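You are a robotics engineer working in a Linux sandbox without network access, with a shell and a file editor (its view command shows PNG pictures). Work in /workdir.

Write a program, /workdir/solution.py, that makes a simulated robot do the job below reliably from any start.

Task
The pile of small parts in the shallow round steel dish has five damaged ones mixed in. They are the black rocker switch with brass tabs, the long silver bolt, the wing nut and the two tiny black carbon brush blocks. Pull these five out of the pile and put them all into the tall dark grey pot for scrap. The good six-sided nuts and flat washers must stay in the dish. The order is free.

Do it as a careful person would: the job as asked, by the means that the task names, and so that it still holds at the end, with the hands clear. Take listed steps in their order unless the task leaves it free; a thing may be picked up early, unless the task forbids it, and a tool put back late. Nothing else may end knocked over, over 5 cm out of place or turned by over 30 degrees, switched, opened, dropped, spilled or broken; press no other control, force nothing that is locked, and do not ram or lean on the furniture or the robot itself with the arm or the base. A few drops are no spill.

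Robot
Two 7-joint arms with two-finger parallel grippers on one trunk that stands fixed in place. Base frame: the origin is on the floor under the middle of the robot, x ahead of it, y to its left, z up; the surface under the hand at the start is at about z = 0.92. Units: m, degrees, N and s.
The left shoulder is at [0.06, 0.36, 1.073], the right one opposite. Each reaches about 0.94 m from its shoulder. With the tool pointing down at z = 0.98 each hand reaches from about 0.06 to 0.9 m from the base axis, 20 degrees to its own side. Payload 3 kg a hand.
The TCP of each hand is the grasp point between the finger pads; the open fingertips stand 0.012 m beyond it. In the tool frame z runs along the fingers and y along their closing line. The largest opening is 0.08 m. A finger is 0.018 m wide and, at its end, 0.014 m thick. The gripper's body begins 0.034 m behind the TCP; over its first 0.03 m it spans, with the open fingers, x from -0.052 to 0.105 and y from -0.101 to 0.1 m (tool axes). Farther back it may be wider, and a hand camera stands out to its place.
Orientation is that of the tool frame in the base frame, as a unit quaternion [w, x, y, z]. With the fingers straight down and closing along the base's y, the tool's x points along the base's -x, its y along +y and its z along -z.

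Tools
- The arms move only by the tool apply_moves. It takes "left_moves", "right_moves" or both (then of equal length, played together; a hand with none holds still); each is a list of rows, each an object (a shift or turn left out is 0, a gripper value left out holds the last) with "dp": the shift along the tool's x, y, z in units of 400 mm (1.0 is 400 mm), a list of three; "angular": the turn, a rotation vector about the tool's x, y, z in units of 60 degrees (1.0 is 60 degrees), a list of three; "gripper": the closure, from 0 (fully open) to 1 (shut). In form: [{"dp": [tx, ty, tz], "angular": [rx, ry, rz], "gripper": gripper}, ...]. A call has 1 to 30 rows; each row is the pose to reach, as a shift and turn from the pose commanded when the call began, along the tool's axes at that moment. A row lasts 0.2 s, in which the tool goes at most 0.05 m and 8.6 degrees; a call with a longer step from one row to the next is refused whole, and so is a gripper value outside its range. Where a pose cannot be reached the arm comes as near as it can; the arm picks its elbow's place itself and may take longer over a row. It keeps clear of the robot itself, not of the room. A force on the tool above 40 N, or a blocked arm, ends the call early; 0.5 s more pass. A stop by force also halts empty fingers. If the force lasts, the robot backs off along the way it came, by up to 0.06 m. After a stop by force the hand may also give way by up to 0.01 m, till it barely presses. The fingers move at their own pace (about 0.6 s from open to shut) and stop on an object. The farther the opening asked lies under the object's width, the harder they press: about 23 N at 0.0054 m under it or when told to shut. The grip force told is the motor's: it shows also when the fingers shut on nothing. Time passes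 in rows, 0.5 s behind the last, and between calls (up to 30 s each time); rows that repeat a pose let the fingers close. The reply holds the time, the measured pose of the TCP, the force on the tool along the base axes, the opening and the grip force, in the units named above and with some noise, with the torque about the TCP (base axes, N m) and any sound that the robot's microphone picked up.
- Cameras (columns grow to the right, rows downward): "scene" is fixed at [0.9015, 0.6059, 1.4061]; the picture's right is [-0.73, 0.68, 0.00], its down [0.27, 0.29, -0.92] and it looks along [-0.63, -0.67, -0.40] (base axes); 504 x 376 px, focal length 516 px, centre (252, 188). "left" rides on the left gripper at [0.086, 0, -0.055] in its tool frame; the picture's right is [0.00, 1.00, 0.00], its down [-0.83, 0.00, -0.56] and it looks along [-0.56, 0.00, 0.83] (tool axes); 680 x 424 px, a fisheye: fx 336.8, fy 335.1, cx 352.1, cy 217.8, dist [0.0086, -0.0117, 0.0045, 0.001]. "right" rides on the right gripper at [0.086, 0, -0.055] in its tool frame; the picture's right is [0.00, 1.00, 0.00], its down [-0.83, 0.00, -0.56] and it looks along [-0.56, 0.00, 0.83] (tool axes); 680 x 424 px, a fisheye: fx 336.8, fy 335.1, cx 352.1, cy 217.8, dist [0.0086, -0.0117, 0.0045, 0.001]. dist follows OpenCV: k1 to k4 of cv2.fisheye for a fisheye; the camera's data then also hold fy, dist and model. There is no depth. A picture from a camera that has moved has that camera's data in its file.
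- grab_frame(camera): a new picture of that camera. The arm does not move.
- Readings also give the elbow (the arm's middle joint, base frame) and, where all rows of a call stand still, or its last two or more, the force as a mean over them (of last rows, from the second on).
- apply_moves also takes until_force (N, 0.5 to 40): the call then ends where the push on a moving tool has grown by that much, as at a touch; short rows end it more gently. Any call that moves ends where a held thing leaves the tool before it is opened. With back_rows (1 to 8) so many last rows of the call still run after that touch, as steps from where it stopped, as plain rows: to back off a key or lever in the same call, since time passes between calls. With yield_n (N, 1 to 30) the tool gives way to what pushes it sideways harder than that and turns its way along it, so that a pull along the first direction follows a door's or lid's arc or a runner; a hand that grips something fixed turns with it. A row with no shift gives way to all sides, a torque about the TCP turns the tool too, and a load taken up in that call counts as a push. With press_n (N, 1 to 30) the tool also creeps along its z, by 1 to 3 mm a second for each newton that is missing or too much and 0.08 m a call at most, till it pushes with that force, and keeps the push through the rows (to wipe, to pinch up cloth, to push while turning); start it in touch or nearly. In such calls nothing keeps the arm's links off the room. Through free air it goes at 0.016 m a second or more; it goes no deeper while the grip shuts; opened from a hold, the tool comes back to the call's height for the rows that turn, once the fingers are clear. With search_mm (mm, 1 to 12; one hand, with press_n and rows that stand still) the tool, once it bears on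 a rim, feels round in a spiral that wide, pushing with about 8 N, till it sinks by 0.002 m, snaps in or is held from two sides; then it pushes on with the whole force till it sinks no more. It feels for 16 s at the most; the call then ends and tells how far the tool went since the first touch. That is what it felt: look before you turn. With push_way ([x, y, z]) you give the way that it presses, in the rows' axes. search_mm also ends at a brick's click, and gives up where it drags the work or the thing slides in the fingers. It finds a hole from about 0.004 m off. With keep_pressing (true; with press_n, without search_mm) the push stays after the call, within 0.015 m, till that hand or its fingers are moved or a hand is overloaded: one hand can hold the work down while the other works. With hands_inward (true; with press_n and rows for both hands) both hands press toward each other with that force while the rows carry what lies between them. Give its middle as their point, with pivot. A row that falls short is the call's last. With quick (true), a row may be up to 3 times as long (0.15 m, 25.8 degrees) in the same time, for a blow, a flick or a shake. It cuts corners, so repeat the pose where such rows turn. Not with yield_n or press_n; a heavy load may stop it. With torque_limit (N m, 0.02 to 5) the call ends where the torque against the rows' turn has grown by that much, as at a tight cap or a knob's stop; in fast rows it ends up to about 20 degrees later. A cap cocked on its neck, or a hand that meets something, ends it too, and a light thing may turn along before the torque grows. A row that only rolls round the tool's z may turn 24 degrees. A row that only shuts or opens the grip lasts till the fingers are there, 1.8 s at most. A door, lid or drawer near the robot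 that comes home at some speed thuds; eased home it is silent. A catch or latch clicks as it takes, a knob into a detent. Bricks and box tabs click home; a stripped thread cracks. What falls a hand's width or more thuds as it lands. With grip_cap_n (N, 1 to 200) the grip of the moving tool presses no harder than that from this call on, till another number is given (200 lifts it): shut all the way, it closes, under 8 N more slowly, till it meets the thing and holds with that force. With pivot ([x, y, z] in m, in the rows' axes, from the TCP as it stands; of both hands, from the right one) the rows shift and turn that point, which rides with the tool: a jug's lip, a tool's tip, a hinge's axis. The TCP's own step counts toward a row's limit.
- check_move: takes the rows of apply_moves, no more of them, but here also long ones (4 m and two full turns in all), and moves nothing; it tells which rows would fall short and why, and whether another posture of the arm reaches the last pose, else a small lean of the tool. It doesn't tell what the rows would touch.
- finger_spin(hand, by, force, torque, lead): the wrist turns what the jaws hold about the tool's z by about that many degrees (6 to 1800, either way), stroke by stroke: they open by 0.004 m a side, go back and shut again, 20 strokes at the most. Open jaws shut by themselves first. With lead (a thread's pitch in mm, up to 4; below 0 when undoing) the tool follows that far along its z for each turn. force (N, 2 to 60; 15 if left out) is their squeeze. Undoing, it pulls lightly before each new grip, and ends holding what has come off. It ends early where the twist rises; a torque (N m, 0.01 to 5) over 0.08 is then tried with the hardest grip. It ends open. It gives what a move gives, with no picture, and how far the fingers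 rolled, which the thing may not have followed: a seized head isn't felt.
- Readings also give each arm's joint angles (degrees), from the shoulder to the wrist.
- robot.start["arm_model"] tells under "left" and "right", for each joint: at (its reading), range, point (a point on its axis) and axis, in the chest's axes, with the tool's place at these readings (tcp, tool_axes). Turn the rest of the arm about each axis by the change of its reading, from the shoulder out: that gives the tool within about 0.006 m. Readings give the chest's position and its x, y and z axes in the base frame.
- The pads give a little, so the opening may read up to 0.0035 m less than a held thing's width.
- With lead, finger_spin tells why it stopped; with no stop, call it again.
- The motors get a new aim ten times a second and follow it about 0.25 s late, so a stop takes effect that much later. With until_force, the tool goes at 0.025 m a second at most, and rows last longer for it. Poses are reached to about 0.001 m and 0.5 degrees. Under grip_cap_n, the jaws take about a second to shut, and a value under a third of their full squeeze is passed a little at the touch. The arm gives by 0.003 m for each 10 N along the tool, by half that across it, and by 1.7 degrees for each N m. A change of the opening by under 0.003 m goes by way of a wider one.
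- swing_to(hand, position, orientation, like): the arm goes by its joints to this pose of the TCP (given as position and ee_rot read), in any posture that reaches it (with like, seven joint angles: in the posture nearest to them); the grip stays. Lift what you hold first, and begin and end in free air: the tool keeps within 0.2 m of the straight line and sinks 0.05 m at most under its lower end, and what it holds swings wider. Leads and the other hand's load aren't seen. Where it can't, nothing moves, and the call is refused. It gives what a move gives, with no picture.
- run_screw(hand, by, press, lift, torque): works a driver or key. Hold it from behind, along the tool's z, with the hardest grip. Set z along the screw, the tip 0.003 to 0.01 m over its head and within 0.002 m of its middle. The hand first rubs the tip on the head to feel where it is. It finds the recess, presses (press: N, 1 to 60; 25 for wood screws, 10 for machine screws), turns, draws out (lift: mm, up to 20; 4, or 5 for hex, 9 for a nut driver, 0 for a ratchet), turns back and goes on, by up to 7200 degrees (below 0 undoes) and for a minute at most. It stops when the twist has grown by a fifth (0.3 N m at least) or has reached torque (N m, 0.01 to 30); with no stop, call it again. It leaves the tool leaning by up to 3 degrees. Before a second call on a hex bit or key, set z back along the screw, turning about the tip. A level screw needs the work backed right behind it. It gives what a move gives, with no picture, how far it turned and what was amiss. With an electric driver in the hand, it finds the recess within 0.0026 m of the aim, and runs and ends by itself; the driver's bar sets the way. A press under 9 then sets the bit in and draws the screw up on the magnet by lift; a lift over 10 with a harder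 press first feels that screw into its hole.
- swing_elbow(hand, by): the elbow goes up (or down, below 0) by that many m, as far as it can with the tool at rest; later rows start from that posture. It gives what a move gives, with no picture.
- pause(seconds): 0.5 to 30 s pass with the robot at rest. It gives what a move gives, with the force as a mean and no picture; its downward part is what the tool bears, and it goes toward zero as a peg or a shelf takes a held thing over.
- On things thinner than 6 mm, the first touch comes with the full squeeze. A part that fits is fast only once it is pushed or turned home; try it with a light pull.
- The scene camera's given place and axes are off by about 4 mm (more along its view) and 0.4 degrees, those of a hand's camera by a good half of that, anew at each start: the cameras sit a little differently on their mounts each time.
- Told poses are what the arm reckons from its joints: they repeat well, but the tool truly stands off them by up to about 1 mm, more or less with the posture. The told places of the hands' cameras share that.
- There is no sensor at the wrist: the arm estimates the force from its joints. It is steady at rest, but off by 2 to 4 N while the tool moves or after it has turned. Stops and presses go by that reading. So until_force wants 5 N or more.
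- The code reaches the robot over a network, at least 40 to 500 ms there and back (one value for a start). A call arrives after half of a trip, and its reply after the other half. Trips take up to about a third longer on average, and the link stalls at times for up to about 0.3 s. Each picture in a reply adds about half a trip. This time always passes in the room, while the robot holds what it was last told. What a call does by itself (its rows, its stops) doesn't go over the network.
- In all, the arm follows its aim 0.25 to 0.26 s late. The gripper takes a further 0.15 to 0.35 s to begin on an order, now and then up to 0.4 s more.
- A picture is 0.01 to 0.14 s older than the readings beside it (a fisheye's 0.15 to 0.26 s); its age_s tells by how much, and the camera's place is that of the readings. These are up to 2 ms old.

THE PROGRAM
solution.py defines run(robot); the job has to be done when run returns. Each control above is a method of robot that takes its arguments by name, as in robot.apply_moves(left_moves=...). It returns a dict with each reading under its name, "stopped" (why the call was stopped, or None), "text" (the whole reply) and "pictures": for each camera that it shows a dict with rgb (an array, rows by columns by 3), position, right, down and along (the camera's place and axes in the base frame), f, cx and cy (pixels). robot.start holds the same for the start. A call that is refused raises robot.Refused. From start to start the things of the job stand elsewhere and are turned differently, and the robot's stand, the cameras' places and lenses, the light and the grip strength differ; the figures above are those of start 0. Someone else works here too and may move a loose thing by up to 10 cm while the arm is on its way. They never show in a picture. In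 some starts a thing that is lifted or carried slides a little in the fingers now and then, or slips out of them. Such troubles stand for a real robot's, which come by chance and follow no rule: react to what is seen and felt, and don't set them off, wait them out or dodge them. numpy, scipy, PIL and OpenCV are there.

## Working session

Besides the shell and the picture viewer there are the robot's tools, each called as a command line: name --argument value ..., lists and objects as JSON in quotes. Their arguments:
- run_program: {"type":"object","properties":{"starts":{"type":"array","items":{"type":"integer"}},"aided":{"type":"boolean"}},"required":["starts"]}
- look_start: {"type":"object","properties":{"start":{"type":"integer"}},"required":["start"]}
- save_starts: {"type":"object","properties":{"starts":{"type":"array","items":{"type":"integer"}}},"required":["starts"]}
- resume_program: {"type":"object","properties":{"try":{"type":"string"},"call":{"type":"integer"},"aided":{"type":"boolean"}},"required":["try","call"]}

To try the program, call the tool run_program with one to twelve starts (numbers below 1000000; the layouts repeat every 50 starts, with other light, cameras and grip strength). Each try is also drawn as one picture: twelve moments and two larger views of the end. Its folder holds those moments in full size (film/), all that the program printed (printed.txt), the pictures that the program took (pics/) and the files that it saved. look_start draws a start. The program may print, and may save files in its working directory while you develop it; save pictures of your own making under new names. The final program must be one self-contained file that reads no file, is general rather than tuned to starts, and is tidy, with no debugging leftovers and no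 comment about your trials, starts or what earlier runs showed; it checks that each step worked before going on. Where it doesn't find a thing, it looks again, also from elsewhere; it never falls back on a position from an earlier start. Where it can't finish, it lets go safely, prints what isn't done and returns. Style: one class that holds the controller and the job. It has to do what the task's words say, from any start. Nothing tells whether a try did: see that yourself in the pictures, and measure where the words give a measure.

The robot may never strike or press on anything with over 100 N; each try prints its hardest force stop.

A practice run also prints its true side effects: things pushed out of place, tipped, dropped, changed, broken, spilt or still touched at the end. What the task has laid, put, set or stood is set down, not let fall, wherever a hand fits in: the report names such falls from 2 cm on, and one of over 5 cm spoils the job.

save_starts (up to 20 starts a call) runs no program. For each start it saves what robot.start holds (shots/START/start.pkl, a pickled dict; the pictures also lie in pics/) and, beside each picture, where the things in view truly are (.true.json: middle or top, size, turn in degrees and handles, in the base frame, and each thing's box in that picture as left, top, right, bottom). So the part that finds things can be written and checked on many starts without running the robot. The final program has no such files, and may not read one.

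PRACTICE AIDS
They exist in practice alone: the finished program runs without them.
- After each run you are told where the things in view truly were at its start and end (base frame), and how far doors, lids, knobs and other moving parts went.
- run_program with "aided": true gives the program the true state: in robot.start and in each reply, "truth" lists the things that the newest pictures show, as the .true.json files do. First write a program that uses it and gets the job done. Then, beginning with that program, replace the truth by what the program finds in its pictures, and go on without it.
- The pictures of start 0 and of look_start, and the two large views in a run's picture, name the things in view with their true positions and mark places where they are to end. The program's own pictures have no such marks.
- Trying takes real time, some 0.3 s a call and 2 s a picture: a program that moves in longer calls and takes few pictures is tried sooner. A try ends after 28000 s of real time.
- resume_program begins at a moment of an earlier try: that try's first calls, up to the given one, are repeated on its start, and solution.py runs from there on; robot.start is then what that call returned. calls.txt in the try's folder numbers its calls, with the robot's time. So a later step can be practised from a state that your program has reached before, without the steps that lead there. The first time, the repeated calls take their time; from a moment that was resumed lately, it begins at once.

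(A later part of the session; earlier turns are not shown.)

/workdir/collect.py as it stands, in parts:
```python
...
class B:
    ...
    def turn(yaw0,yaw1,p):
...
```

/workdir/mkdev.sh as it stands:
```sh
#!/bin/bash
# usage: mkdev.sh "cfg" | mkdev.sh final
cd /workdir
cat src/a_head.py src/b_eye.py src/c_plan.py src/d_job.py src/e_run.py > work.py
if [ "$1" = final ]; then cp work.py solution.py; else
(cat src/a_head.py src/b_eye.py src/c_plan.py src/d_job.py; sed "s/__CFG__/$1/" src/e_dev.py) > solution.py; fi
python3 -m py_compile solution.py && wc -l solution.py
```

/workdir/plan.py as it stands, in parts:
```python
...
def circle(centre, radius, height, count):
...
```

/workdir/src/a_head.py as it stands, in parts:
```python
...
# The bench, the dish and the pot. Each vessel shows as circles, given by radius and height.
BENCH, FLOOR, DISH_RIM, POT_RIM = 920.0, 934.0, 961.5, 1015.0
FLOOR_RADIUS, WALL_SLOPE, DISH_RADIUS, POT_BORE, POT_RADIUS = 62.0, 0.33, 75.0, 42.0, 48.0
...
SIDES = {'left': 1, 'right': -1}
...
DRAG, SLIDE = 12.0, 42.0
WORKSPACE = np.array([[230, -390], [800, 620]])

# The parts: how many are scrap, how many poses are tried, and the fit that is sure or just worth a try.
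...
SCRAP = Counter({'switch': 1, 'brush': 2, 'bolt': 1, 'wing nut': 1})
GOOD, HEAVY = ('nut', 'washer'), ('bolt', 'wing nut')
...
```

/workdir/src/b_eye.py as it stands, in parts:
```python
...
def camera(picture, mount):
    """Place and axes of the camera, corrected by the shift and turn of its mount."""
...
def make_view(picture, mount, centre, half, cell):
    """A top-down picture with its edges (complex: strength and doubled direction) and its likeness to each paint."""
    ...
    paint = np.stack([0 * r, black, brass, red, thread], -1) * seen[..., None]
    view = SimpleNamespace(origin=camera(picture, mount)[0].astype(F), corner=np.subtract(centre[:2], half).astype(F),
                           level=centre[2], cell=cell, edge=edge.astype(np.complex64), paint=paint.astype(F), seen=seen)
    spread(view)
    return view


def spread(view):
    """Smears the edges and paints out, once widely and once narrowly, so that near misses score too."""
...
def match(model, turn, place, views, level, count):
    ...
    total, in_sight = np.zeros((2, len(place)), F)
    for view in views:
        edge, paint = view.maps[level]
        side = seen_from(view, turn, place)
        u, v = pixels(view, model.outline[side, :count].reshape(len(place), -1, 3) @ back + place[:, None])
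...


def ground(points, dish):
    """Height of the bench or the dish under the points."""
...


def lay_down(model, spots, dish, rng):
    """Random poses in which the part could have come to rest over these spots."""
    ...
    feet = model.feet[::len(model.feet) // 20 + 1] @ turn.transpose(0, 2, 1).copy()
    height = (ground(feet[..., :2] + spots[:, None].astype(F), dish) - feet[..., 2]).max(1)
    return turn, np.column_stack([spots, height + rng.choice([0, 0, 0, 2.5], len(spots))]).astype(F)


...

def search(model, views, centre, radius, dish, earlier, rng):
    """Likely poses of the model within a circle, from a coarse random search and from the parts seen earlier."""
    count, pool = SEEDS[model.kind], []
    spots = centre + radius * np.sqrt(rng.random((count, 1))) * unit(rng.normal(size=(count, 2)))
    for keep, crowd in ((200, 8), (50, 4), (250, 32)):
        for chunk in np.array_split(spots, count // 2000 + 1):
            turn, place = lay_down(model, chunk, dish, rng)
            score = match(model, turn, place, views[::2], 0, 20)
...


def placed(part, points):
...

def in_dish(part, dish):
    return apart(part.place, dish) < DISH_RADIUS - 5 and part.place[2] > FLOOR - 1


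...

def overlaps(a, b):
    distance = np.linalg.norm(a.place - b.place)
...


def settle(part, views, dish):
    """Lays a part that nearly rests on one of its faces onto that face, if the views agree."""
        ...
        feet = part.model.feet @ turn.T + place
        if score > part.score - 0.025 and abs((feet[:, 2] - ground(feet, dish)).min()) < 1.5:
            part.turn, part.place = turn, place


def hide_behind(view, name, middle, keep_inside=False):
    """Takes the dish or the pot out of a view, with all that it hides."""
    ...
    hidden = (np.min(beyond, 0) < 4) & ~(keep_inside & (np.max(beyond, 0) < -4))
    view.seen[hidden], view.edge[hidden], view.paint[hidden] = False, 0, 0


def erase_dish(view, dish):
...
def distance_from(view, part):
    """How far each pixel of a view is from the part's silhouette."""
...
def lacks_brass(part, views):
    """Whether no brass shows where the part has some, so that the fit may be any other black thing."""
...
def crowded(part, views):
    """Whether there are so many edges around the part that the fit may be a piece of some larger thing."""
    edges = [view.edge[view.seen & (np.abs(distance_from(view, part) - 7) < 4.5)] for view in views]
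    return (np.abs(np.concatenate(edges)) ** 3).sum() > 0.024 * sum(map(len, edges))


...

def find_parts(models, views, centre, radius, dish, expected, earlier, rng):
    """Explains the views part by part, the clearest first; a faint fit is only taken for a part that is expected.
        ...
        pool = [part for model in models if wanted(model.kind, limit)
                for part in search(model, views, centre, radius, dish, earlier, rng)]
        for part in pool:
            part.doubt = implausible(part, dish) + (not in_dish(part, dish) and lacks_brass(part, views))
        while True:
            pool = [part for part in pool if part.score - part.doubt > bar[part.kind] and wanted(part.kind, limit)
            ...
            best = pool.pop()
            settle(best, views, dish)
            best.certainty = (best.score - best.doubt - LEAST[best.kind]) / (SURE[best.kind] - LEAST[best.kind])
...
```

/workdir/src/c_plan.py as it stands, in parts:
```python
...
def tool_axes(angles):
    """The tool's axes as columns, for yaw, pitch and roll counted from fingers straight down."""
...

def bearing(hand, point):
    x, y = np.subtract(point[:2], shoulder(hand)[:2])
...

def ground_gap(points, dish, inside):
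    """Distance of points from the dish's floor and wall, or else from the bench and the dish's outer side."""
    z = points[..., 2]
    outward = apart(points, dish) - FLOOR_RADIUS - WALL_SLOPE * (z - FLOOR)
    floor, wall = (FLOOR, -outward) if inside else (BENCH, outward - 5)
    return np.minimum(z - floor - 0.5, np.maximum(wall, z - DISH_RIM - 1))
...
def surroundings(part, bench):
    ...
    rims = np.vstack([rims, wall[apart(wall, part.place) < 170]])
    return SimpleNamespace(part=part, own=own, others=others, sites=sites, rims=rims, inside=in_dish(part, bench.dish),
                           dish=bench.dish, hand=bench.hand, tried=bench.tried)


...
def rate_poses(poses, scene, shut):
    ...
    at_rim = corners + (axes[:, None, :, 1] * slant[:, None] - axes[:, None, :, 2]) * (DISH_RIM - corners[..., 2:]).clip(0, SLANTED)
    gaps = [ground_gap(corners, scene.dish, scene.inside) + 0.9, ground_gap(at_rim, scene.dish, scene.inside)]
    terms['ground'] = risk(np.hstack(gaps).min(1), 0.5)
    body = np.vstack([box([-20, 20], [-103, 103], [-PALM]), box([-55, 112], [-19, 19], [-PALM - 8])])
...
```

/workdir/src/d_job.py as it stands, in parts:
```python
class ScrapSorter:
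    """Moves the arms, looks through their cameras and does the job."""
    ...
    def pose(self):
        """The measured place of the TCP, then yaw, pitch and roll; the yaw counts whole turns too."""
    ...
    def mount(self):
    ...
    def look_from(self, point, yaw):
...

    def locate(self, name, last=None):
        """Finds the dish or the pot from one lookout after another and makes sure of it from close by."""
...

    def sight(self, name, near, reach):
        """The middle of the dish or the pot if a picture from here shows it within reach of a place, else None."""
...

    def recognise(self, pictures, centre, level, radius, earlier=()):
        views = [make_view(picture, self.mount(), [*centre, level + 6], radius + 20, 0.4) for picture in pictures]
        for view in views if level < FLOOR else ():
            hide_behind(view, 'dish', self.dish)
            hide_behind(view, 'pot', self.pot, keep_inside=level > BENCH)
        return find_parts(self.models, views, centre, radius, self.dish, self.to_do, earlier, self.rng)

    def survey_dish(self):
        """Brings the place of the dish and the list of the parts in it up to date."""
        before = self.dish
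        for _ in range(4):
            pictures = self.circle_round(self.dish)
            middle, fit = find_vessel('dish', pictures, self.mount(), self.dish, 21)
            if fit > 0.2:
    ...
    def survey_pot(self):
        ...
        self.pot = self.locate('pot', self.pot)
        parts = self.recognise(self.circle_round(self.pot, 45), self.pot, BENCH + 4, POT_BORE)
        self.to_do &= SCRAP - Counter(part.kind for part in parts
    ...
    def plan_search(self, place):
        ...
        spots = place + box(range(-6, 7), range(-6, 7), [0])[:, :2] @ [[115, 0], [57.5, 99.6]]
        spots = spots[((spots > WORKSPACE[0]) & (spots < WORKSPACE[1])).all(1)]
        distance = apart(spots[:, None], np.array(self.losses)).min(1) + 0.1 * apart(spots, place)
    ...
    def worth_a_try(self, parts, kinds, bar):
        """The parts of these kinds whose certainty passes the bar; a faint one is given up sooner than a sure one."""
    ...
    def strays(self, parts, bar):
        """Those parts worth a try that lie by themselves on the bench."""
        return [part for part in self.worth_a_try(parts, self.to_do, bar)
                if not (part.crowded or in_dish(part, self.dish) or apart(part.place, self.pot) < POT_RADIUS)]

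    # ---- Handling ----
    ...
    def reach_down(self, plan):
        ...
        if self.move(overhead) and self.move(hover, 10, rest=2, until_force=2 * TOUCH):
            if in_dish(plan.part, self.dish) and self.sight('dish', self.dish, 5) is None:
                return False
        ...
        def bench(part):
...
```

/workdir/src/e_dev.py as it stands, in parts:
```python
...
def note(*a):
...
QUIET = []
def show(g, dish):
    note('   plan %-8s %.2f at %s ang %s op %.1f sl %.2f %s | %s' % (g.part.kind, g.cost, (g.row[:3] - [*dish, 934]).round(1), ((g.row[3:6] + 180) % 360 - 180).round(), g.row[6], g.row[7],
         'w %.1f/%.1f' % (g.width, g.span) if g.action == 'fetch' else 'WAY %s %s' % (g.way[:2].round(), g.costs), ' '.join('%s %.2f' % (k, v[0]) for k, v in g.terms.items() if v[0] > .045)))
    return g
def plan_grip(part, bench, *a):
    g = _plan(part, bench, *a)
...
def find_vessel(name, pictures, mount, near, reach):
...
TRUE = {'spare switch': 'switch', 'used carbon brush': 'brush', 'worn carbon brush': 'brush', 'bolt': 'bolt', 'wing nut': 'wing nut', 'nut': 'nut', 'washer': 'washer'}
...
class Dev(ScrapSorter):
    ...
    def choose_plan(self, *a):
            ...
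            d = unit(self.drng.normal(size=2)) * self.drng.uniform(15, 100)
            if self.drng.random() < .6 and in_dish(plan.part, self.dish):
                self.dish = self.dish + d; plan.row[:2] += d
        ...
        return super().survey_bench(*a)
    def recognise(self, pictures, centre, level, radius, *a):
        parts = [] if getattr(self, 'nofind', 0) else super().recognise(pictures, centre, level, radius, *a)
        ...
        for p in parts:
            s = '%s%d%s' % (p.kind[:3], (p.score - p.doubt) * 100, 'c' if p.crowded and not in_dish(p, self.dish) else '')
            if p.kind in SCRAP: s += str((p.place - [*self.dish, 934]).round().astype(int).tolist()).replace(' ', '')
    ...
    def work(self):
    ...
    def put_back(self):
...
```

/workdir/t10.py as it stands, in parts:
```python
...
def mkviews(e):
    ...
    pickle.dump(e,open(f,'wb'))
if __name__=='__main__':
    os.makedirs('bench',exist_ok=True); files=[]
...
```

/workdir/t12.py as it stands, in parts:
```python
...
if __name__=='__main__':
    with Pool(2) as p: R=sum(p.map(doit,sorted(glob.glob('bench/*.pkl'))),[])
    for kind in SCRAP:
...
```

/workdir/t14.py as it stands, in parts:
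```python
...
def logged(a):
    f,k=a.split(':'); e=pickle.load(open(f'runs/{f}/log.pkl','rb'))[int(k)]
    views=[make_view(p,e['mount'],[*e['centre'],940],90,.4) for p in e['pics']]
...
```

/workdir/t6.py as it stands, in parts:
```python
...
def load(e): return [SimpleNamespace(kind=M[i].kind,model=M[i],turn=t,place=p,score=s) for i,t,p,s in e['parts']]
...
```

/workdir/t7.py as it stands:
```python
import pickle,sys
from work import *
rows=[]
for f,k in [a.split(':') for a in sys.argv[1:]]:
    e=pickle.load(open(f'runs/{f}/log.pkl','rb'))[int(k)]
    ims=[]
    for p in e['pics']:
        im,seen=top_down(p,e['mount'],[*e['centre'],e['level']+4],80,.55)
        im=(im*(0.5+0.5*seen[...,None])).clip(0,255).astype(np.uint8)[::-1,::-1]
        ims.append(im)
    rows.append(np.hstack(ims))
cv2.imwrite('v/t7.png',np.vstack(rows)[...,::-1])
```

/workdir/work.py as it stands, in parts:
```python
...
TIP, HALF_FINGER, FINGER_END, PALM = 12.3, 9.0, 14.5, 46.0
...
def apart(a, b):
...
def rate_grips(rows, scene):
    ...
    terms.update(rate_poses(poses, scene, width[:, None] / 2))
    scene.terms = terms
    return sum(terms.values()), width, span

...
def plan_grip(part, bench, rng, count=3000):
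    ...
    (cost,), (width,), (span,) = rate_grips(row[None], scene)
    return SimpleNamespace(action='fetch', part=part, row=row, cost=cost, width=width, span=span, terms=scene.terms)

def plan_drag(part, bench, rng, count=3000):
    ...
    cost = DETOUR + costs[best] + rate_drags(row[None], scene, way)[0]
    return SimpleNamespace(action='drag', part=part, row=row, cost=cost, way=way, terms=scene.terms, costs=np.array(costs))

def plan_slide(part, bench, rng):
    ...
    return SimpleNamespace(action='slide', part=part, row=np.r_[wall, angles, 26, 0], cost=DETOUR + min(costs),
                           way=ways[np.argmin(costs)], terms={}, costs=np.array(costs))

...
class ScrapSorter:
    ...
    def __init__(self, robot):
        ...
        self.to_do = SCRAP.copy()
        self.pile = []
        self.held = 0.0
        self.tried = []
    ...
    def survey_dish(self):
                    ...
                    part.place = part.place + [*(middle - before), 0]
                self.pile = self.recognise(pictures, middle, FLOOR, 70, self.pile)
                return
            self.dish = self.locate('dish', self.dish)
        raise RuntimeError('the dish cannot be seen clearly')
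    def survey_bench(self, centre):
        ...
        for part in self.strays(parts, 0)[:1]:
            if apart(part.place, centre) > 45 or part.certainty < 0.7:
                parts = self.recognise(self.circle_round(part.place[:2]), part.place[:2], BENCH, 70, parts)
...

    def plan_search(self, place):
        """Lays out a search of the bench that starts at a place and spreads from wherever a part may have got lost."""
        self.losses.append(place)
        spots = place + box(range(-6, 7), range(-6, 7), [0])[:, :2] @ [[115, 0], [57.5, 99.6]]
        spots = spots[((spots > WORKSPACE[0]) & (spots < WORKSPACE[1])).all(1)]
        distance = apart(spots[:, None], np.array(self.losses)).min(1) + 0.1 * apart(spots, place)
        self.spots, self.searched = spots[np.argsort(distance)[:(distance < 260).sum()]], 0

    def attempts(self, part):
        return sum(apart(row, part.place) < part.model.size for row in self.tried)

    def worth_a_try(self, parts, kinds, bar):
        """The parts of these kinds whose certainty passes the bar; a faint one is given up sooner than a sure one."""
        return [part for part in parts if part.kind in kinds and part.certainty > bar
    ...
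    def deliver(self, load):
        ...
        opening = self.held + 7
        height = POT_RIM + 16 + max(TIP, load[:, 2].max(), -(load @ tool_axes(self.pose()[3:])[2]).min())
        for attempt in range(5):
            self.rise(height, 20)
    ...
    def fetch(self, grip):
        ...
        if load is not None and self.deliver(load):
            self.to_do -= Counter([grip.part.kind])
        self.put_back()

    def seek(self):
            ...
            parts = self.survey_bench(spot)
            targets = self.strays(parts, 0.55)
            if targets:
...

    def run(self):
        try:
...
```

```bash
cd /workdir; grep "survey\|drop\|wing" runs/022_start11/notes.txt | sed 's/was[0-9]* //g; s/nut[0-9]* //g' | cut -c1-170 | awk 'NR<9 || /win/ || NR>20 && NR<34'; echo; grep -h -A4 "pick wing nut .* OK [12]\." runs/022*/notes.txt | grep "pick\|release" | cut -c1-50
```

```text
survey l pot [-52. 150.] 0 call 23 t 32.1 at [0. 0.] swi45[-16,-30,7] bru38[-28,33,8] win44[-48,0,9] bol36[48,2,7] bru25[-34,-27,7]
   plan wing 1.05 at [-45.7  13.8  12.3] ang [-89.  23. -10.] op 9.2 sl -0.37 w 2.5/3.6 | hold 0.55 entry 0.13 fit 0.11 ground 0.08 lean 0.16
   plan wing 0.95 at [-36.    4.6   7.3] ang [-37.   4.  -4.] op 0.0 sl -0.00 WAY [10. -6.] [0.3 0.4 0.3 0.7 1.9 1.3 1.  1.9 2.2 0.5 0.3 0.3] | contact 0.12
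  drag wing call 33
survey l pot [-51. 148.] 1 call 61 t 105.2 at [0. 0.] swi42[-16,-31,7] bru38[-28,33,8] win43[-48,0,9] bol36[48,2,7] bru23[-34,-27,7]
   plan wing 1.05 at [-45.3   8.7  11.7] ang [-88.  14.  -6.] op 10.1 sl -0.23 w 2.5/3.4 | hold 0.59 entry 0.14 fit 0.10 ground 0.10 lean 0.07
   plan wing 0.98 at [-36.4   4.7   7.5] ang [-34.   2.  -3.] op 0.0 sl 0.01 WAY [ 6. 10.] [0.3 0.4 0.3 0.7 2.4 1.3 1.1 1.1 2.3 0.5 0.3 0.3] | contact 0.11
  drag wing call 70
survey l pot [-51. 148.] 2 call 83 t 158.0 at [0. 0.] swi45[-16,-30,7] bru38[-26,37,8] win41[-43,10,9] bol35[48,2,7] bru24[-34,-27,7]
   plan wing 0.36 at [-43.6   0.6  11.3] ang [-81.  13.   9.] op 9.4 sl -0.00 w 3.0/3.5 | hold 0.19 fit 0.06 lean 0.05
  pick wing 0.36 OK 2.2 call 94
survey l pot [-50. 149.] 10 call 297 t 617.0 at [-29.  99.] MISS:wing[-37, 78, -9]
survey l pot [-50. 149.] 11 call 309 t 643.2 at [29. -0.] 
survey l pot [-50. 149.] 12 call 321 t 668.0 at [-86.  -0.] 
survey l pot [-50. 149.] 13 call 333 t 694.2 at [ -29. -100.] FALSE:was22
survey l pot [-50. 149.] 14 call 345 t 720.2 at [0. 0.] nut48
survey l pot [-50. 149.] 15 call 357 t 748.2 at [86. 99.] 
survey l pot [-50. 149.] 16 call 369 t 774.5 at [-144.   99.] 
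survey l pot [-50. 149.] 17 call 381 t 800.1 at [ 29. 199.] FALSE:was22
survey l pot [-50. 149.] 18 call 393 t 824.9 at [-86. 199.] 
survey l pot [-32. -11.] 19 call 409 t 855.0 at [-32. -11.] MISS:nut[-1, 12, 4] MISS:nut[0, -12, 4]
survey l pot [-32. -11.] 20 call 421 t 879.8 at [0. 0.] nut47
survey l pot [-32. -11.] 21 call 433 t 906.8 at [  86. -100.] 
survey l pot [-32. -11.] 22 call 445 t 933.8 at [144.  -0.] FALSE:was22
survey l pot [-32. -11.] 23 call 457 t 960.9 at [-144. -100.] 
survey r pot [-33. -11.] 36 call 619 t 1335.2 at [ 201. -100.] FALSE:win17[236,-133,3]
survey r pot [-33. -11.] 37 call 631 t 1360.2 at [ 236. -133.] FALSE:win17[237,-132,3]

  pick wing nut 0.36 OK 2.2 call 94
  pick wing nut 0.65 OK 2.3 call 33
  pick wing nut 0.77 OK 2.2 call 72
   release at opening 2.2
  pick wing nut 0.68 OK 2.2 call 33
   release at opening 2.2
  pick wing nut 0.76 OK 2.1 call 33
  pick wing nut 0.44 OK 2.3 call 269
   release at opening 2.3
  pick wing nut 0.71 OK 2.0 call 34
  pick wing nut 0.57 OK 2.3 call 34
  pick wing nut 0.21 OK 2.3 call 331
   release at opening 2.3
  pick wing nut 0.34 OK 2.0 call 57
  pick wing nut 0.27 OK 2.2 call 293
   release at opening 2.2
  pick wing nut 0.61 OK 2.0 call 36
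  pick wing nut 0.66 OK 1.9 call 33
   release at opening 1.9
```

```bash
cd /workdir; for s in 22 27; do grep "survey" runs/022_start$s/notes.txt | grep "at \[0. 0.\]" | tail -5 | sed 's/was[0-9]* //g; s/nut[0-9]* //g' | cut -c1-170; done; for s in 49 7 9; do echo == $s; grep -B4 -A1 "FAILED" runs/022_start$s/notes.txt | grep -v " see " | cut -c1-200 | head -12; done;  grep "pick wing" runs/022_start49/notes.txt; grep -m3 "plan wing\|shut" runs/022_start49/notes.txt
```

```text
survey l pot [-142.  181.] 7 call 233 t 476.7 at [0. 0.] nut50
survey l pot [-142.  181.] 10 call 285 t 593.4 at [0. 0.] bru13[0,5,11]
survey l pot [-142.  181.] 15 call 345 t 735.0 at [0. 0.] bru14[1,5,11]
survey l pot [-142.  180.] 21 call 421 t 907.9 at [0. 0.] bru14[0,5,11]
survey l pot [-142.  181.] 22 call 451 t 973.0 at [0. 0.] nut53
survey l pot [-78. 199.] 9 call 248 t 517.3 at [0. 0.] bru11[1,6,9]
survey l pot [-78. 199.] 11 call 290 t 605.1 at [0. 0.] bru14[1,6,9]
survey l pot [-78. 198.] 16 call 350 t 737.0 at [0. 0.] bru12[1,6,9]
survey l pot [-78. 199.] 22 call 426 t 900.6 at [0. 0.] bru12[1,6,10]
survey l pot [-78. 199.] 23 call 456 t 962.1 at [0. 0.] nut49
== 49
   plan bolt     1.42 at [ 33.2 -22.6   5. ] ang [-156.    7.   -2.] op 12.0 sl 0.32 w 6.2/7.0 | hold 0.84 entry 0.10 fit 0.09 bulk 0.26
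   plan brush    1.01 at [-29.2 -22.8  13.8] ang [-178.   24.    1.] op 18.3 sl -0.01 w 3.4/7.1 | hold 0.48 fit 0.36 lean 0.11
   shut 0.0 at [-45.4   8.6  11.5] F [-0.4, -1.1, -0.3]
  pick wing nut 0.54 FAILED call 33
--
  SHOVE dish [ 61.9 -47.5]
  pick brush 0.15 FAILED call 84
== 7
   STOP call 121 t 271.7 stopped in row 1 (right hand): the held thing left the tool; the commanded pose is now the [ 658.2 -200.5  974.8] op 0.0
   short [ -0.1   0.2 -65.2   0.    0.    0. ] [-21.6, 22.6, 39.9, 109.1, -17.9, 54.2, -62.9]
  pick bolt 0.16 FAILED call 127
== 9
   STOP call 220 t 456.7 stopped in row 2 (left hand): the held thing left the tool; the commanded pose is now the  [530.3  45.6 975. ] op 0.0
   short [ -0.9   0.  -73.4   0.    0.    0. ] [-1.1, 19.6, 35.3, 109.6, -3.1, 67.3, -51.9]
  pick bolt 0.75 FAILED call 226
  pick wing nut 0.54 FAILED call 33
  pick wing nut 0.34 OK 2.0 call 57
  pick wing nut 0.27 OK 2.2 call 293
   plan wing nut 0.54 at [-45.4   8.9  11.5] ang [-82.   1. -11.] op 8.5 sl -0.04 w 3.0/3.5 | hold 0.30 entry 0.07 fit 0.06 ground 0.06
   shut 0.0 at [-45.4   8.6  11.5] F [-0.4, -1.1, -0.3]
   plan wing nut 0.34 at [-43.6  -1.    7.9] ang [-93. -12.   3.] op 8.7 sl 0.00 w 3.5/3.5 | hold 0.22
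```

```bash
cd /workdir; export OMP_NUM_THREADS=1 OPENBLAS_NUM_THREADS=1; grep -n -B4 "survey l pot \[-32. -11.\] 19" runs/022_start11/notes.txt | cut -c1-150; grep -h "see pot" runs/02[12]*/notes.txt | awk '{for(i=1;i<=NF;i++) if($i ~ /^0\.[0-9][0-9]$/) print $i}' | sort | uniq -c | tr '\n' ' '; ls runs/022_start11/pics | sed -n '1,5p'; sed -n 392,400p runs/022_start11/calls.txt; python3 t7.py 022_start11:10
```

```text
123-survey l pot [-50. 149.] 17 call 381 t 800.1 at [ 29. 199.] FALSE:was22
124-survey l pot [-50. 149.] 18 call 393 t 824.9 at [-86. 199.] 
125-   see pot 1 [439.7  22.6] 0.46 err [  19.7 -126.4]
126-   see pot 1 [437.8 -10.6] 0.38 err [  17.8 -159.6]
127:survey l pot [-32. -11.] 19 call 409 t 855.0 at [-32. -11.] MISS:nut[-1, 12, 4] MISS:nut[0, -12, 4]
      1 0.08       2 0.10       1 0.11       1 0.13       2 0.21       1 0.34       2 0.36       1 0.37       1 0.38       1 0.39       2 0.40       1 0.42       2 0.43       2 0.45       4 0.46       6 0.47      10 0.48      11 0.49      11 0.50      13 0.51      30 0.52      19 0.53      31 0.54      25 0.55      34 0.56      37 0.57      30 0.58      18 0.59      16 0.60       9 0.61       4 0.62       4 0.63       2 0.64       2 0.65       1 0.66 000_left.json
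000_left.png
000_right.json
000_right.png
000_scene.json
392 824.9 s apply_moves
393 825.0 s grab_frame
394 837.1 s apply_moves
395 837.2 s grab_frame
396 840.0 s apply_moves
397 840.1 s grab_frame
398 841.9 s apply_moves
399 842.1 s grab_frame
400 844.5 s apply_moves
```

View /workdir/v/t7.png

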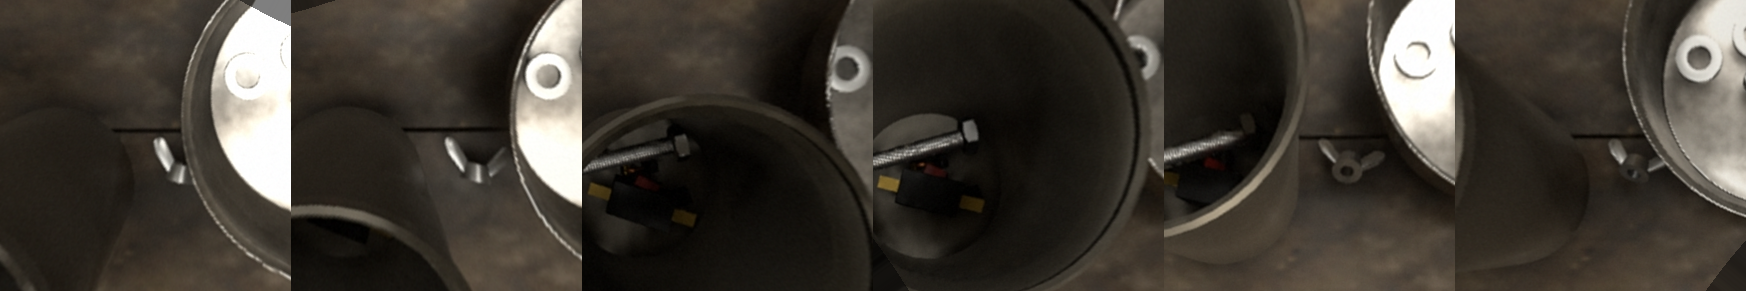

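```bash
cd /workdir; export OMP_NUM_THREADS=1 OPENBLAS_NUM_THREADS=1; cat > t15.py <<'E'
from t10 import *
import work
np.set_printoptions(suppress=True,precision=2,linewidth=200)
e=pickle.load(open('runs/022_start11/log.pkl','rb'))[10]
c=np.array([t['centre'] for t in e['truth'] if t['name']=='wing nut'][0])*1000
m=[x for x in M if x.kind=='wing nut'][0]
def mk():
    V=mkviews(e)
    for v in V: erase_dish(v,e['dish'])
    return V
V=mk()
for rad,cen in ((70,e['centre']),(70,e['centre']),(70,e['centre']),(6,c[:2])):
    P=search(m,V,cen,rad,e['dish'],[],rng); P.sort(key=lambda p:-p.score)
    print(rad,[(round(float(p.score),2),round(float(implausible(p,e['dish'])),2),(p.place-c).round(),round(float(apart(p.place,e['dish'])))) for p in P[:3]])
p=P[0]
for lv in (0,1): print([round(float(match(m,p.turn[None],p.place[None],[v],lv,96)[0]),2) for v in V])
ims=[]
for pc,v in zip(e['pics'],V):
    im=(top_down(pc,e['mount'],[*e['centre'],926],90,.4)[0]*1.8).clip(0,255).astype(np.uint8); im[~v.seen]//=3
    im[...,1]=np.maximum(im[...,1],(np.abs(v.edge)*400).clip(0,255))
    for q in drawn(v,p,m.outline[seen_from(v,p.turn[None],p.place[None])[0],:,0]): cv2.circle(im,tuple(q.tolist()),0,(255,0,0),-1)
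    q=drawn(v,p,np.zeros((1,3)))[0]; ims.append(cv2.resize(im[q[1]-75:q[1]+75,q[0]-75:q[0]+75],None,fx=2,fy=2))
cv2.imwrite('v/a.png',np.hstack(ims)[...,::-1])
E
python3 t15.py
```

```text
70 [(0.18, 0.0, array([11., 22.,  7.]), 103), (0.18, 0.32, array([ 5., 21., -8.]), 103), (0.17, 0.0, array([11., 22.,  7.]), 103)]
70 [(0.2, 0.1, array([ 9., 23.,  0.]), 104), (0.2, 0.1, array([ 9., 23.,  1.]), 104), (0.16, 0.06, array([-3.,  3.,  2.]), 90)]
70 [(0.21, 0.1, array([ 9., 22.,  1.]), 104), (0.2, 0.1, array([ 9., 22.,  1.]), 104), (0.16, 0.0, array([-6., 11.,  5.]), 98)]
6 [(0.34, 0.0, array([ 1., -0.,  1.]), 86), (0.31, 0.0, array([-0., -0.,  0.]), 86), (0.19, 0.16, array([ 7., 22., -3.]), 104)]
[0.46, 0.42, -0.07, -0.07, 0.49, 0.39]
[0.4, 0.38, -0.07, -0.07, 0.37, 0.3]
```

View /workdir/v/a.png

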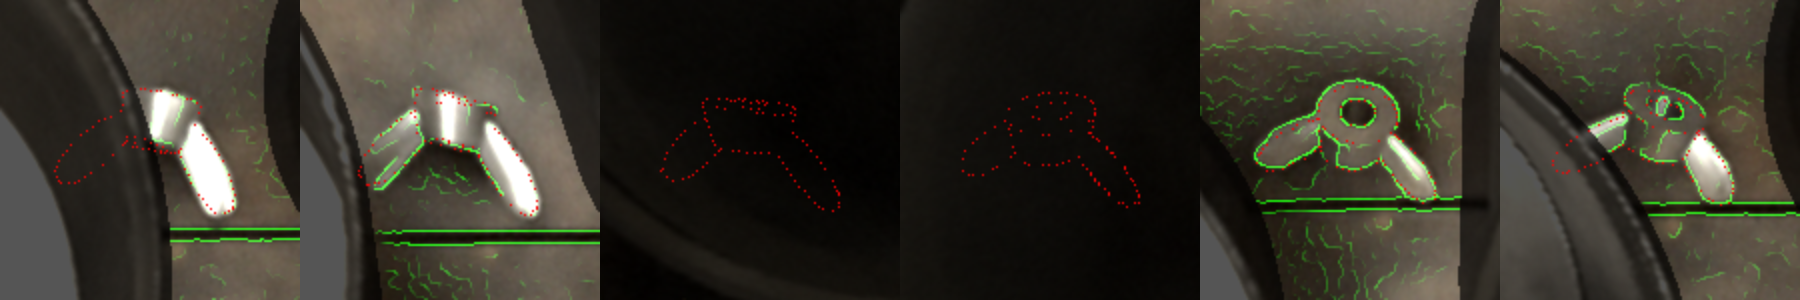

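```bash
cd /workdir; python3 - <<'E'
def sub(path, old, new, n=1):
    s=open(path).read(); assert s.count(old)==n,(path,old,s.count(old)); open(path,'w').write(s.replace(old,new))
def between(path, a, b, new):
    s=open(path).read(); i=s.index(a); j=s.index(b,i); open(path,'w').write(s[:i]+new+s[j:])
B='src/b_eye.py'; C='src/c_plan.py'; D='src/d_job.py'; A='src/a_head.py'; E_='src/e_dev.py'
between(B,"def ground(points, dish):","def lay_down",'''def ground(points, site):
    """Height of the ground under the points; a site is a level circle, and the one in the dish has a wall."""
    wall = (apart(points, site.centre) - FLOOR_RADIUS) / WALL_SLOPE * (site.level == FLOOR)
    return site.level + np.clip(wall, 0, DISH_RIM - FLOOR)


''')
sub(B,"def lay_down(model, spots, dish, rng):","def lay_down(model, spots, site, rng):")
sub(B,"spots[:, None].astype(F), dish)","spots[:, None].astype(F), site)")
sub(B,'''def search(model, views, centre, radius, dish, earlier, rng):
    """Likely poses of the model within a circle,''','''def search(model, views, site, earlier, rng):
    """Likely poses of the model on a site,''')
sub(B,"spots = centre + radius * np.sqrt","spots = site.centre + site.radius * np.sqrt")
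sub(B,"lay_down(model, chunk, dish, rng)","lay_down(model, chunk, site, rng)")
between(B,"def in_dish(part, dish):","def overlaps",'''def implausible(part, site):
    """How much speaks against a pose that floats, is sunk in, or has a nut or washer standing high."""
    feet = placed(part, part.model.feet)
    gap = (feet[:, 2] - np.minimum(ground(feet, site), ground(part.place, site) + 4)).min()
    height = feet[:, 2].max() - site.level
    return 0.03 * max(0, -gap - 2) + 0.012 * max(0, gap - 3) + 0.008 * max(0, height - 10) * (part.kind in GOOD)


''')
sub(B,"def settle(part, views, dish):","def settle(part, views, site):")
sub(B,"ground(feet, dish)).min()) < 1.5","ground(feet, site)).min()) < 1.5")
sub(B,"""    view.seen[hidden], view.edge[hidden], view.paint[hidden] = False, 0, 0
""","""    view.seen[hidden], view.edge[hidden], view.paint[hidden] = False, 0, 0
    spread(view)
""")
sub(B,"def find_parts(models, views, centre, radius, dish, expected, earlier, rng):","def find_parts(models, views, site, expected, earlier, rng):")
sub(B,"""    for view in views:
        erase_dish(view, dish)
    for bar""","""    for bar""")
sub(B,"search(model, views, centre, radius, dish, earlier, rng)]","search(model, views, site, earlier, rng)]")
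sub(B,"""            part.doubt = implausible(part, dish) + (not in_dish(part, dish) and lacks_brass(part, views))
""","""            part.in_dish = site.level == FLOOR and apart(part.place, site.centre) < DISH_RADIUS - 5
            part.doubt = implausible(part, site) + (not part.in_dish and lacks_brass(part, views))
""")
sub(B,"settle(best, views, dish)","settle(best, views, site)")
sub(C,"inside=in_dish(part, bench.dish),\n                           dish=bench.dish, hand","dish=bench.dish,\n                           hand")
sub(C,"""    gaps = [ground_gap(corners, scene.dish, scene.inside) + 0.9, ground_gap(at_rim, scene.dish, scene.inside)]
""","""    gaps = [ground_gap(corners, scene) + 0.9, ground_gap(at_rim, scene)]
""")
sub(C,"def ground_gap(points, dish, inside):","def ground_gap(points, scene):")
sub(C,"outward = apart(points, dish) - FLOOR_RADIUS","outward = apart(points, scene.dish) - FLOOR_RADIUS")
sub(C,"(FLOOR, -outward) if inside else","(FLOOR, -outward) if scene.part.in_dish else")
between(D,"    def recognise","    def survey_dish",'''    def recognise(self, pictures, centre, level, radius, earlier=()):
        """The parts that the pictures show within a level circle in the dish, on the bench or in the pot."""
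        views = [make_view(picture, self.mount(), [*centre, level + 6], radius + 20, 0.4) for picture in pictures]
        for view in views:
            if level == FLOOR:
                erase_dish(view, self.dish)
            else:
                hide_behind(view, 'dish', self.dish)
                hide_behind(view, 'pot', self.pot, keep_inside=level == POT_FLOOR)
        site = SimpleNamespace(centre=centre, level=level, radius=radius)
        return find_parts(self.models, views, site, self.to_do, earlier, self.rng)

''')
sub(D,"self.pot, BENCH + 4, POT_BORE)","self.pot, POT_FLOOR, POT_BORE)")
sub(A,"BENCH, FLOOR, DISH_RIM, POT_RIM = 920.0, 934.0, 961.5, 1015.0","BENCH, FLOOR, DISH_RIM, POT_FLOOR, POT_RIM = 920.0, 934.0, 961.5, 924.0, 1015.0")
sub(D,"""        return [part for part in self.worth_a_try(parts, self.to_do, bar)
                if not (part.crowded or in_dish(part, self.dish) or apart(part.place, self.pot) < POT_RADIUS)]
""","""        return [part for part in self.worth_a_try(parts, self.to_do, bar) if not part.crowded]
""")
sub(D,"if in_dish(plan.part, self.dish) and","if plan.part.in_dish and")
between(D,"    def locate","    def sight",'''    def look_twice(self, point, yaw):
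        """Two pictures from side by side, in which circles at different heights cannot be mixed up."""
        return [self.look_from(point + side * tool_axes([yaw, 0, 0])[:, 1], yaw) for side in (-40, 40)]

    def locate(self, name, last=None):
        """Finds the dish or the pot from one lookout after another and makes sure of it from close by."""
        lookouts = [] if last is None else [([*last, 1150], self.pose()[3] + turn) for turn in (0, 90, -90)]
        lookouts += [([x, y * SIDES[self.hand], 1270], 0) for x, y in ((330, 120), (480, 120), (260, 380), (450, -80))]
        for point, yaw in lookouts:
            guess, fit = find_vessel(name, self.look_twice(point, yaw), self.mount(), [point[0] + 100, point[1]], 380)
            if fit > 0.22 and in_workspace(guess):
                middle, fit = find_vessel(name, self.look_twice([*guess, 1120], yaw), self.mount(), guess, 30)
                if fit > 0.27:
                    return middle
        raise RuntimeError(f'the {name} is nowhere to be seen')

''')
sub(D,"spots = spots[((spots > WORKSPACE[0]) & (spots < WORKSPACE[1])).all(1)]","spots = spots[in_workspace(spots)]")
sub(A,"WORKSPACE = np.array([[230, -390], [800, 620]])\n","")
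sub(C,"def bearing(hand, point):",'''def in_workspace(points):
    """Whether points lie over the free part of the bench that the hands can reach."""
    return ((points > [230, -390]) & (points < [800, 620])).all(-1)


def bearing(hand, point):''')
sub(E_,"in_dish(plan.part, self.dish)","plan.part.in_dish")
sub(E_,"not in_dish(p, self.dish)","not p.in_dish")
E
cat > t16.py <<'E'
# regression on logged bench surveys with the current code
from t10 import *
def run1(e,seed=1):
    s=ScrapSorter.__new__(ScrapSorter); s.models=M; s.rng=np.random.default_rng(seed); s.hand='left'; s.mounts={'left':e['mount']}; s.dish=e['dish']; s.pot=e['pot']; s.to_do=SCRAP.copy(); s.tried=[]
    return s,s.recognise(e['pics'],e['centre'],e['level'],e['radius'])
def doit(a):
    if ':' in a: f,k=a.split(':'); e=pickle.load(open(f'runs/{f}/log.pkl','rb'))[int(k)]
    else: e=pickle.load(open(a,'rb'))
    s,P=run1(e); T=[t for t in e['truth'] if t['name'] not in GOOD]; o=[]; hit=set()
    for p in s.strays(P,0):
        d=[np.linalg.norm((np.array(t['centre'])*1000-p.place)*[1,1,.5]) if TRUE[t['name']]==p.kind else 99 for t in T]+[99]
        if min(d)<7: hit.add(int(np.argmin(d)))
        o.append('%s%s%.2f(r%d p%d d%d)'%('' if min(d)<7 else 'FALSE:',p.kind[:3],p.certainty,apart(p.place,e['centre']),apart(p.place,e['pot']),apart(p.place,e['dish'])))
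    for i,t in enumerate(T):
        c=np.array(t['centre'])*1000
        if i not in hit and apart(c,e['centre'])<70 and apart(c,e['pot'])>48 and c[2]<936 and apart(c,e['dish'])>62: o.append('MISS:%s(r%d p%d d%d)'%(t['name'][:4],apart(c,e['centre']),apart(c,e['pot']),apart(c,e['dish'])))
    return a,' '.join(o)
if __name__=='__main__':
    with Pool(2) as p:
        for a,r in p.imap(doit,sys.argv[1:] or ['022_start11:10']*1+sorted(glob.glob('bench/*.pkl'))):
            if r: print(a.replace('bench/','').replace('.pkl',''),r,flush=True)
E
export OMP_NUM_THREADS=1 OPENBLAS_NUM_THREADS=1; ./mkdev.sh "drops=0"; grep -n "in_dish" src/*.py | cut -c1-120; (python3 t16.py > v/t16.txt 2>&1 &) ; sleep 60; cat v/t16.txt
```

```text
1408 solution.py
src/b_eye.py:370:            part.in_dish = site.level == FLOOR and apart(part.place, site.centre) < DISH_RADIUS - 5
src/b_eye.py:371:            part.doubt = implausible(part, site) + (not part.in_dish and lacks_brass(part, views))
src/c_plan.py:53:    floor, wall = (FLOOR, -outward) if scene.part.in_dish else (BENCH, outward - 5)
src/d_job.py:222:            if plan.part.in_dish and self.sight('dish', self.dish, 5) is None:
src/e_dev.py:65:            if self.drng.random() < .6 and plan.part.in_dish:
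src/e_dev.py:82:            s = '%s%d%s' % (p.kind[:3], (p.score - p.doubt) * 100, 'c' if p.crowded and not p.in_dish el
022_start11:10 win1.54(r23 p72 d85)
017_0_07 bru1.91(r34 p221 d97)
018_7_08 win1.82(r59 p63 d323)
018_7_09 win1.87(r0 p63 d322)
018_7_32 FALSE:win0.25(r80 p134 d420)
018_7_33 FALSE:win1.33(r57 p181 d483)
```

```bash
cd /workdir; pkill -f t16.py; python3 - <<'E'
def sub(path, old, new, n=1):
    s=open(path).read(); assert s.count(old)==n,(path,old,s.count(old)); open(path,'w').write(s.replace(old,new))
B='src/b_eye.py'
sub(B,"""    view = SimpleNamespace(origin=camera(picture, mount)[0].astype(F), corner=np.subtract(centre[:2], half).astype(F),
                           level=centre[2], cell=cell, edge=edge.astype(np.complex64), paint=paint.astype(F), seen=seen)
""","""    view = SimpleNamespace(origin=camera(picture, mount)[0].astype(F), corner=np.subtract(centre[:2], half).astype(F),
                           level=centre[2], cell=cell, edge=edge.astype(np.complex64), paint=paint.astype(F), seen=seen,
                           clutter=np.abs(edge) ** 3)
""")
sub(B,"""    edges = [view.edge[view.seen & (np.abs(distance_from(view, part) - 7) < 4.5)] for view in views]
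    return (np.abs(np.concatenate(edges)) ** 3).sum() > 0.024 * sum(map(len, edges))
""","""    around = np.concatenate([view.clutter[view.seen & (np.abs(distance_from(view, part) - 7) < 4.5)] for view in views])
    return around.sum() > 0.023 * len(around)
""")
E
export OMP_NUM_THREADS=1 OPENBLAS_NUM_THREADS=1; ./mkdev.sh "drops=0"; time python3 t16.py > v/t16.txt 2>&1; cat v/t16.txt | tr '\n' ';'
```

```text
1409 solution.py
Still running in the background as job /tmp/bash_jobs.1000/3b9449122c1b (pid 7203).
```

```bash
cd /workdir; echo "false/miss:"; grep -c . v/t16.txt; grep "FALSE\|MISS" v/t16.txt | tr '\n' ';'; echo; echo "true certainties:"; tr ' ' '\n' < v/t16.txt | grep -E "^(swi|bru|bol|win)" | sed 's/(.*//' | sort | tr '\n' ' '
```

```text
false/miss:
52
018_7_32 FALSE:win0.25(r80 p134 d420);018_7_41 FALSE:bol1.13(r8 p231 d520);018_7_44 FALSE:win0.88(r71 p228 d516);019_21_07 win2.19(r27 p87 d164) FALSE:bol1.63(r9 p63 d182) MISS:bolt(r2 p68 d176);019_2_09 FALSE:bol0.21(r82 p44 d333);020_24_03 bol2.40(r8 p62 d306) FALSE:win0.38(r27 p55 d338) MISS:wing(r16 p52 d324);020_30_11 FALSE:win0.18(r31 p472 d271);020_3_04 bru2.07(r54 p115 d101) bol1.25(r56 p122 d125) FALSE:bru0.16(r67 p202 d138);020_3_08 FALSE:bru0.26(r64 p188 d180);020_3_10 FALSE:win0.12(r11 p406 d269);020_44_06 swi4.06(r36 p102 d120) win2.13(r64 p117 d97) MISS:used(r61 p50 d178);020_44_10 FALSE:win0.01(r1 p389 d270);020_44_12 FALSE:win0.11(r53 p283 d480);020_46_07 FALSE:bru1.18(r64 p320 d143);020_46_10 FALSE:win0.06(r22 p611 d270);
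true certainties:
bol0.61 bol1.19 bol1.25 bol1.37 bol1.42 bol1.53 bol1.59 bol1.77 bol2.40 bru1.34 bru1.43 bru1.53 bru1.62 bru1.71 bru1.79 bru1.83 bru1.85 bru1.86 bru1.89 bru1.90 bru1.91 bru1.93 bru1.97 bru2.01 bru2.07 bru2.11 bru2.19 bru2.37 bru2.39 swi1.72 swi2.34 swi2.73 swi3.82 swi4.06 swi4.14 swi4.32 swi4.64 win1.22 win1.36 win1.50 win1.51 win1.54 win1.57 win1.57 win1.63 win1.65 win1.68 win1.75 win1.82 win1.82 win1.87 win1.94 win1.94 win2.12 win2.13 win2.19 win2.34 
```

```bash
cd /workdir; python3 - <<'E'
def sub(path, old, new, n=1):
    s=open(path).read(); assert s.count(old)==n,(path,old,s.count(old)); open(path,'w').write(s.replace(old,new))
def between(path, a, b, new):
    s=open(path).read(); i=s.index(a); j=s.index(b,i) if b else len(s); open(path,'w').write(s[:i]+new+s[j:])
B='src/b_eye.py'; C='src/c_plan.py'; D='src/d_job.py'; A='src/a_head.py'; E_='src/e_dev.py'
between(D,"    def plan_search","    def attempts",'''    def plan_search(self, place):
        """Lays out a search of the bench that starts at a place and spreads from wherever a part may have got lost.

        The spots lie on two staggered grids, so that the ground nearby is seen a second time from elsewhere.
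        """
        self.losses.append(place)
        steps = box(range(-6, 7), range(-6, 7), [0, 1])
        spots = place + steps @ [[115, 0], [57.5, 99.6], [57.5, 33.2]]
        delay = apart(spots[:, None], np.array(self.losses)).min(1) + 0.1 * apart(spots, place) + 100 * steps[:, 2]
        self.spots = [spots[i] for i in np.argsort(delay) if delay[i] < 260 and in_workspace(spots[i])]
        self.searched = 0

''')
sub(D,"part.certainty < 0.7:","part.certainty < 1:")
sub(D,"self.strays(parts, 0.55)","self.strays(parts, 0.7)")
sub(D,"""        height = POT_RIM + 16 + max(TIP, load[:, 2].max(), -(load @ tool_axes(self.pose()[3:])[2]).min())
""","""        height = POT_RIM + 10 + max(TIP + 6, np.linalg.norm(load, axis=1).max())
""")
sub(D,"""                self.pile = self.recognise(pictures, middle, FLOOR, 70, self.pile)
""","""                self.pile = self.recognise(pictures, middle, FLOOR, 70, self.pile)
                self.good = max(self.good, sum(part.kind in GOOD and part.certainty > 1 for part in self.pile))
""")
sub(D,"""        self.pile = []
""","""        self.pile, self.good = [], 0
""")
sub(D,"""            self.to_do -= Counter([grip.part.kind])
""","""            self.to_do -= Counter([grip.part.kind])
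            self.pile = [part for part in self.pile if part is not grip.part]
""")
between(D,"    def run(self)",None,'''    def report(self):
        left = self.to_do | Counter(part.kind for part in self.pile if part.kind in SCRAP and part.certainty > 1)
        if left:
            print('Not done; not seen to reach the pot:', ', '.join(left.elements()))
        elif sum(part.kind in GOOD for part in self.pile) < self.good:
            print('Not done; a nut or washer is no longer seen in the dish.')
        else:
            print('Done: the five damaged parts are in the pot, the nuts and washers in the dish.')

    def run(self):
        try:
            self.work()
        except (RuntimeError, ValueError, self.robot.Refused) as trouble:
            print('Giving up:', trouble)
        self.put_back()
        self.park()
        self.report()


''')
sub(C,"    scene.terms = terms\n","",2)
sub(C,", span=span, terms=scene.terms)",", span=span)")
sub(C,", way=way, terms=scene.terms, costs=np.array(costs))",", way=way)")
sub(C,", terms={}, costs=np.array(costs))",")")
between(E_,"def show(g, dish)","def plan_grip(",'''def show(g, dish):
    note('   plan %-8s %.2f at %s ang %s op %.1f sl %.2f %s' % (g.part.kind, g.cost, (g.row[:3] - [*dish, 934]).round(1), ((g.row[3:6] + 180) % 360 - 180).round(), g.row[6], g.row[7],
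         'w %.1f/%.1f' % (g.width, g.span) if g.action == 'fetch' else '%s WAY %s' % (g.action, g.way[:2].round())))
    return g
''')
E
./mkdev.sh "drops=0"; awk 'length>120 {print FILENAME":"FNR": "length}' src/[abcd]*.py; python3 -m pyflakes work.py 2>&1 | head; python3 -m pycodestyle --max-line-length=120 work.py 2>&1 | head
```

```text
1419 solution.py
src/b_eye.py:295: 125
src/c_plan.py:112: 132
src/c_plan.py:115: 122
src/c_plan.py:117: 132
src/c_plan.py:130: 124
src/c_plan.py:152: 128
src/c_plan.py:226: 123
src/c_plan.py:235: 128
src/c_plan.py:236: 126
src/d_job.py:322: 121
python3.13: No module named pyflakes
python3.13: No module named pycodestyle
```

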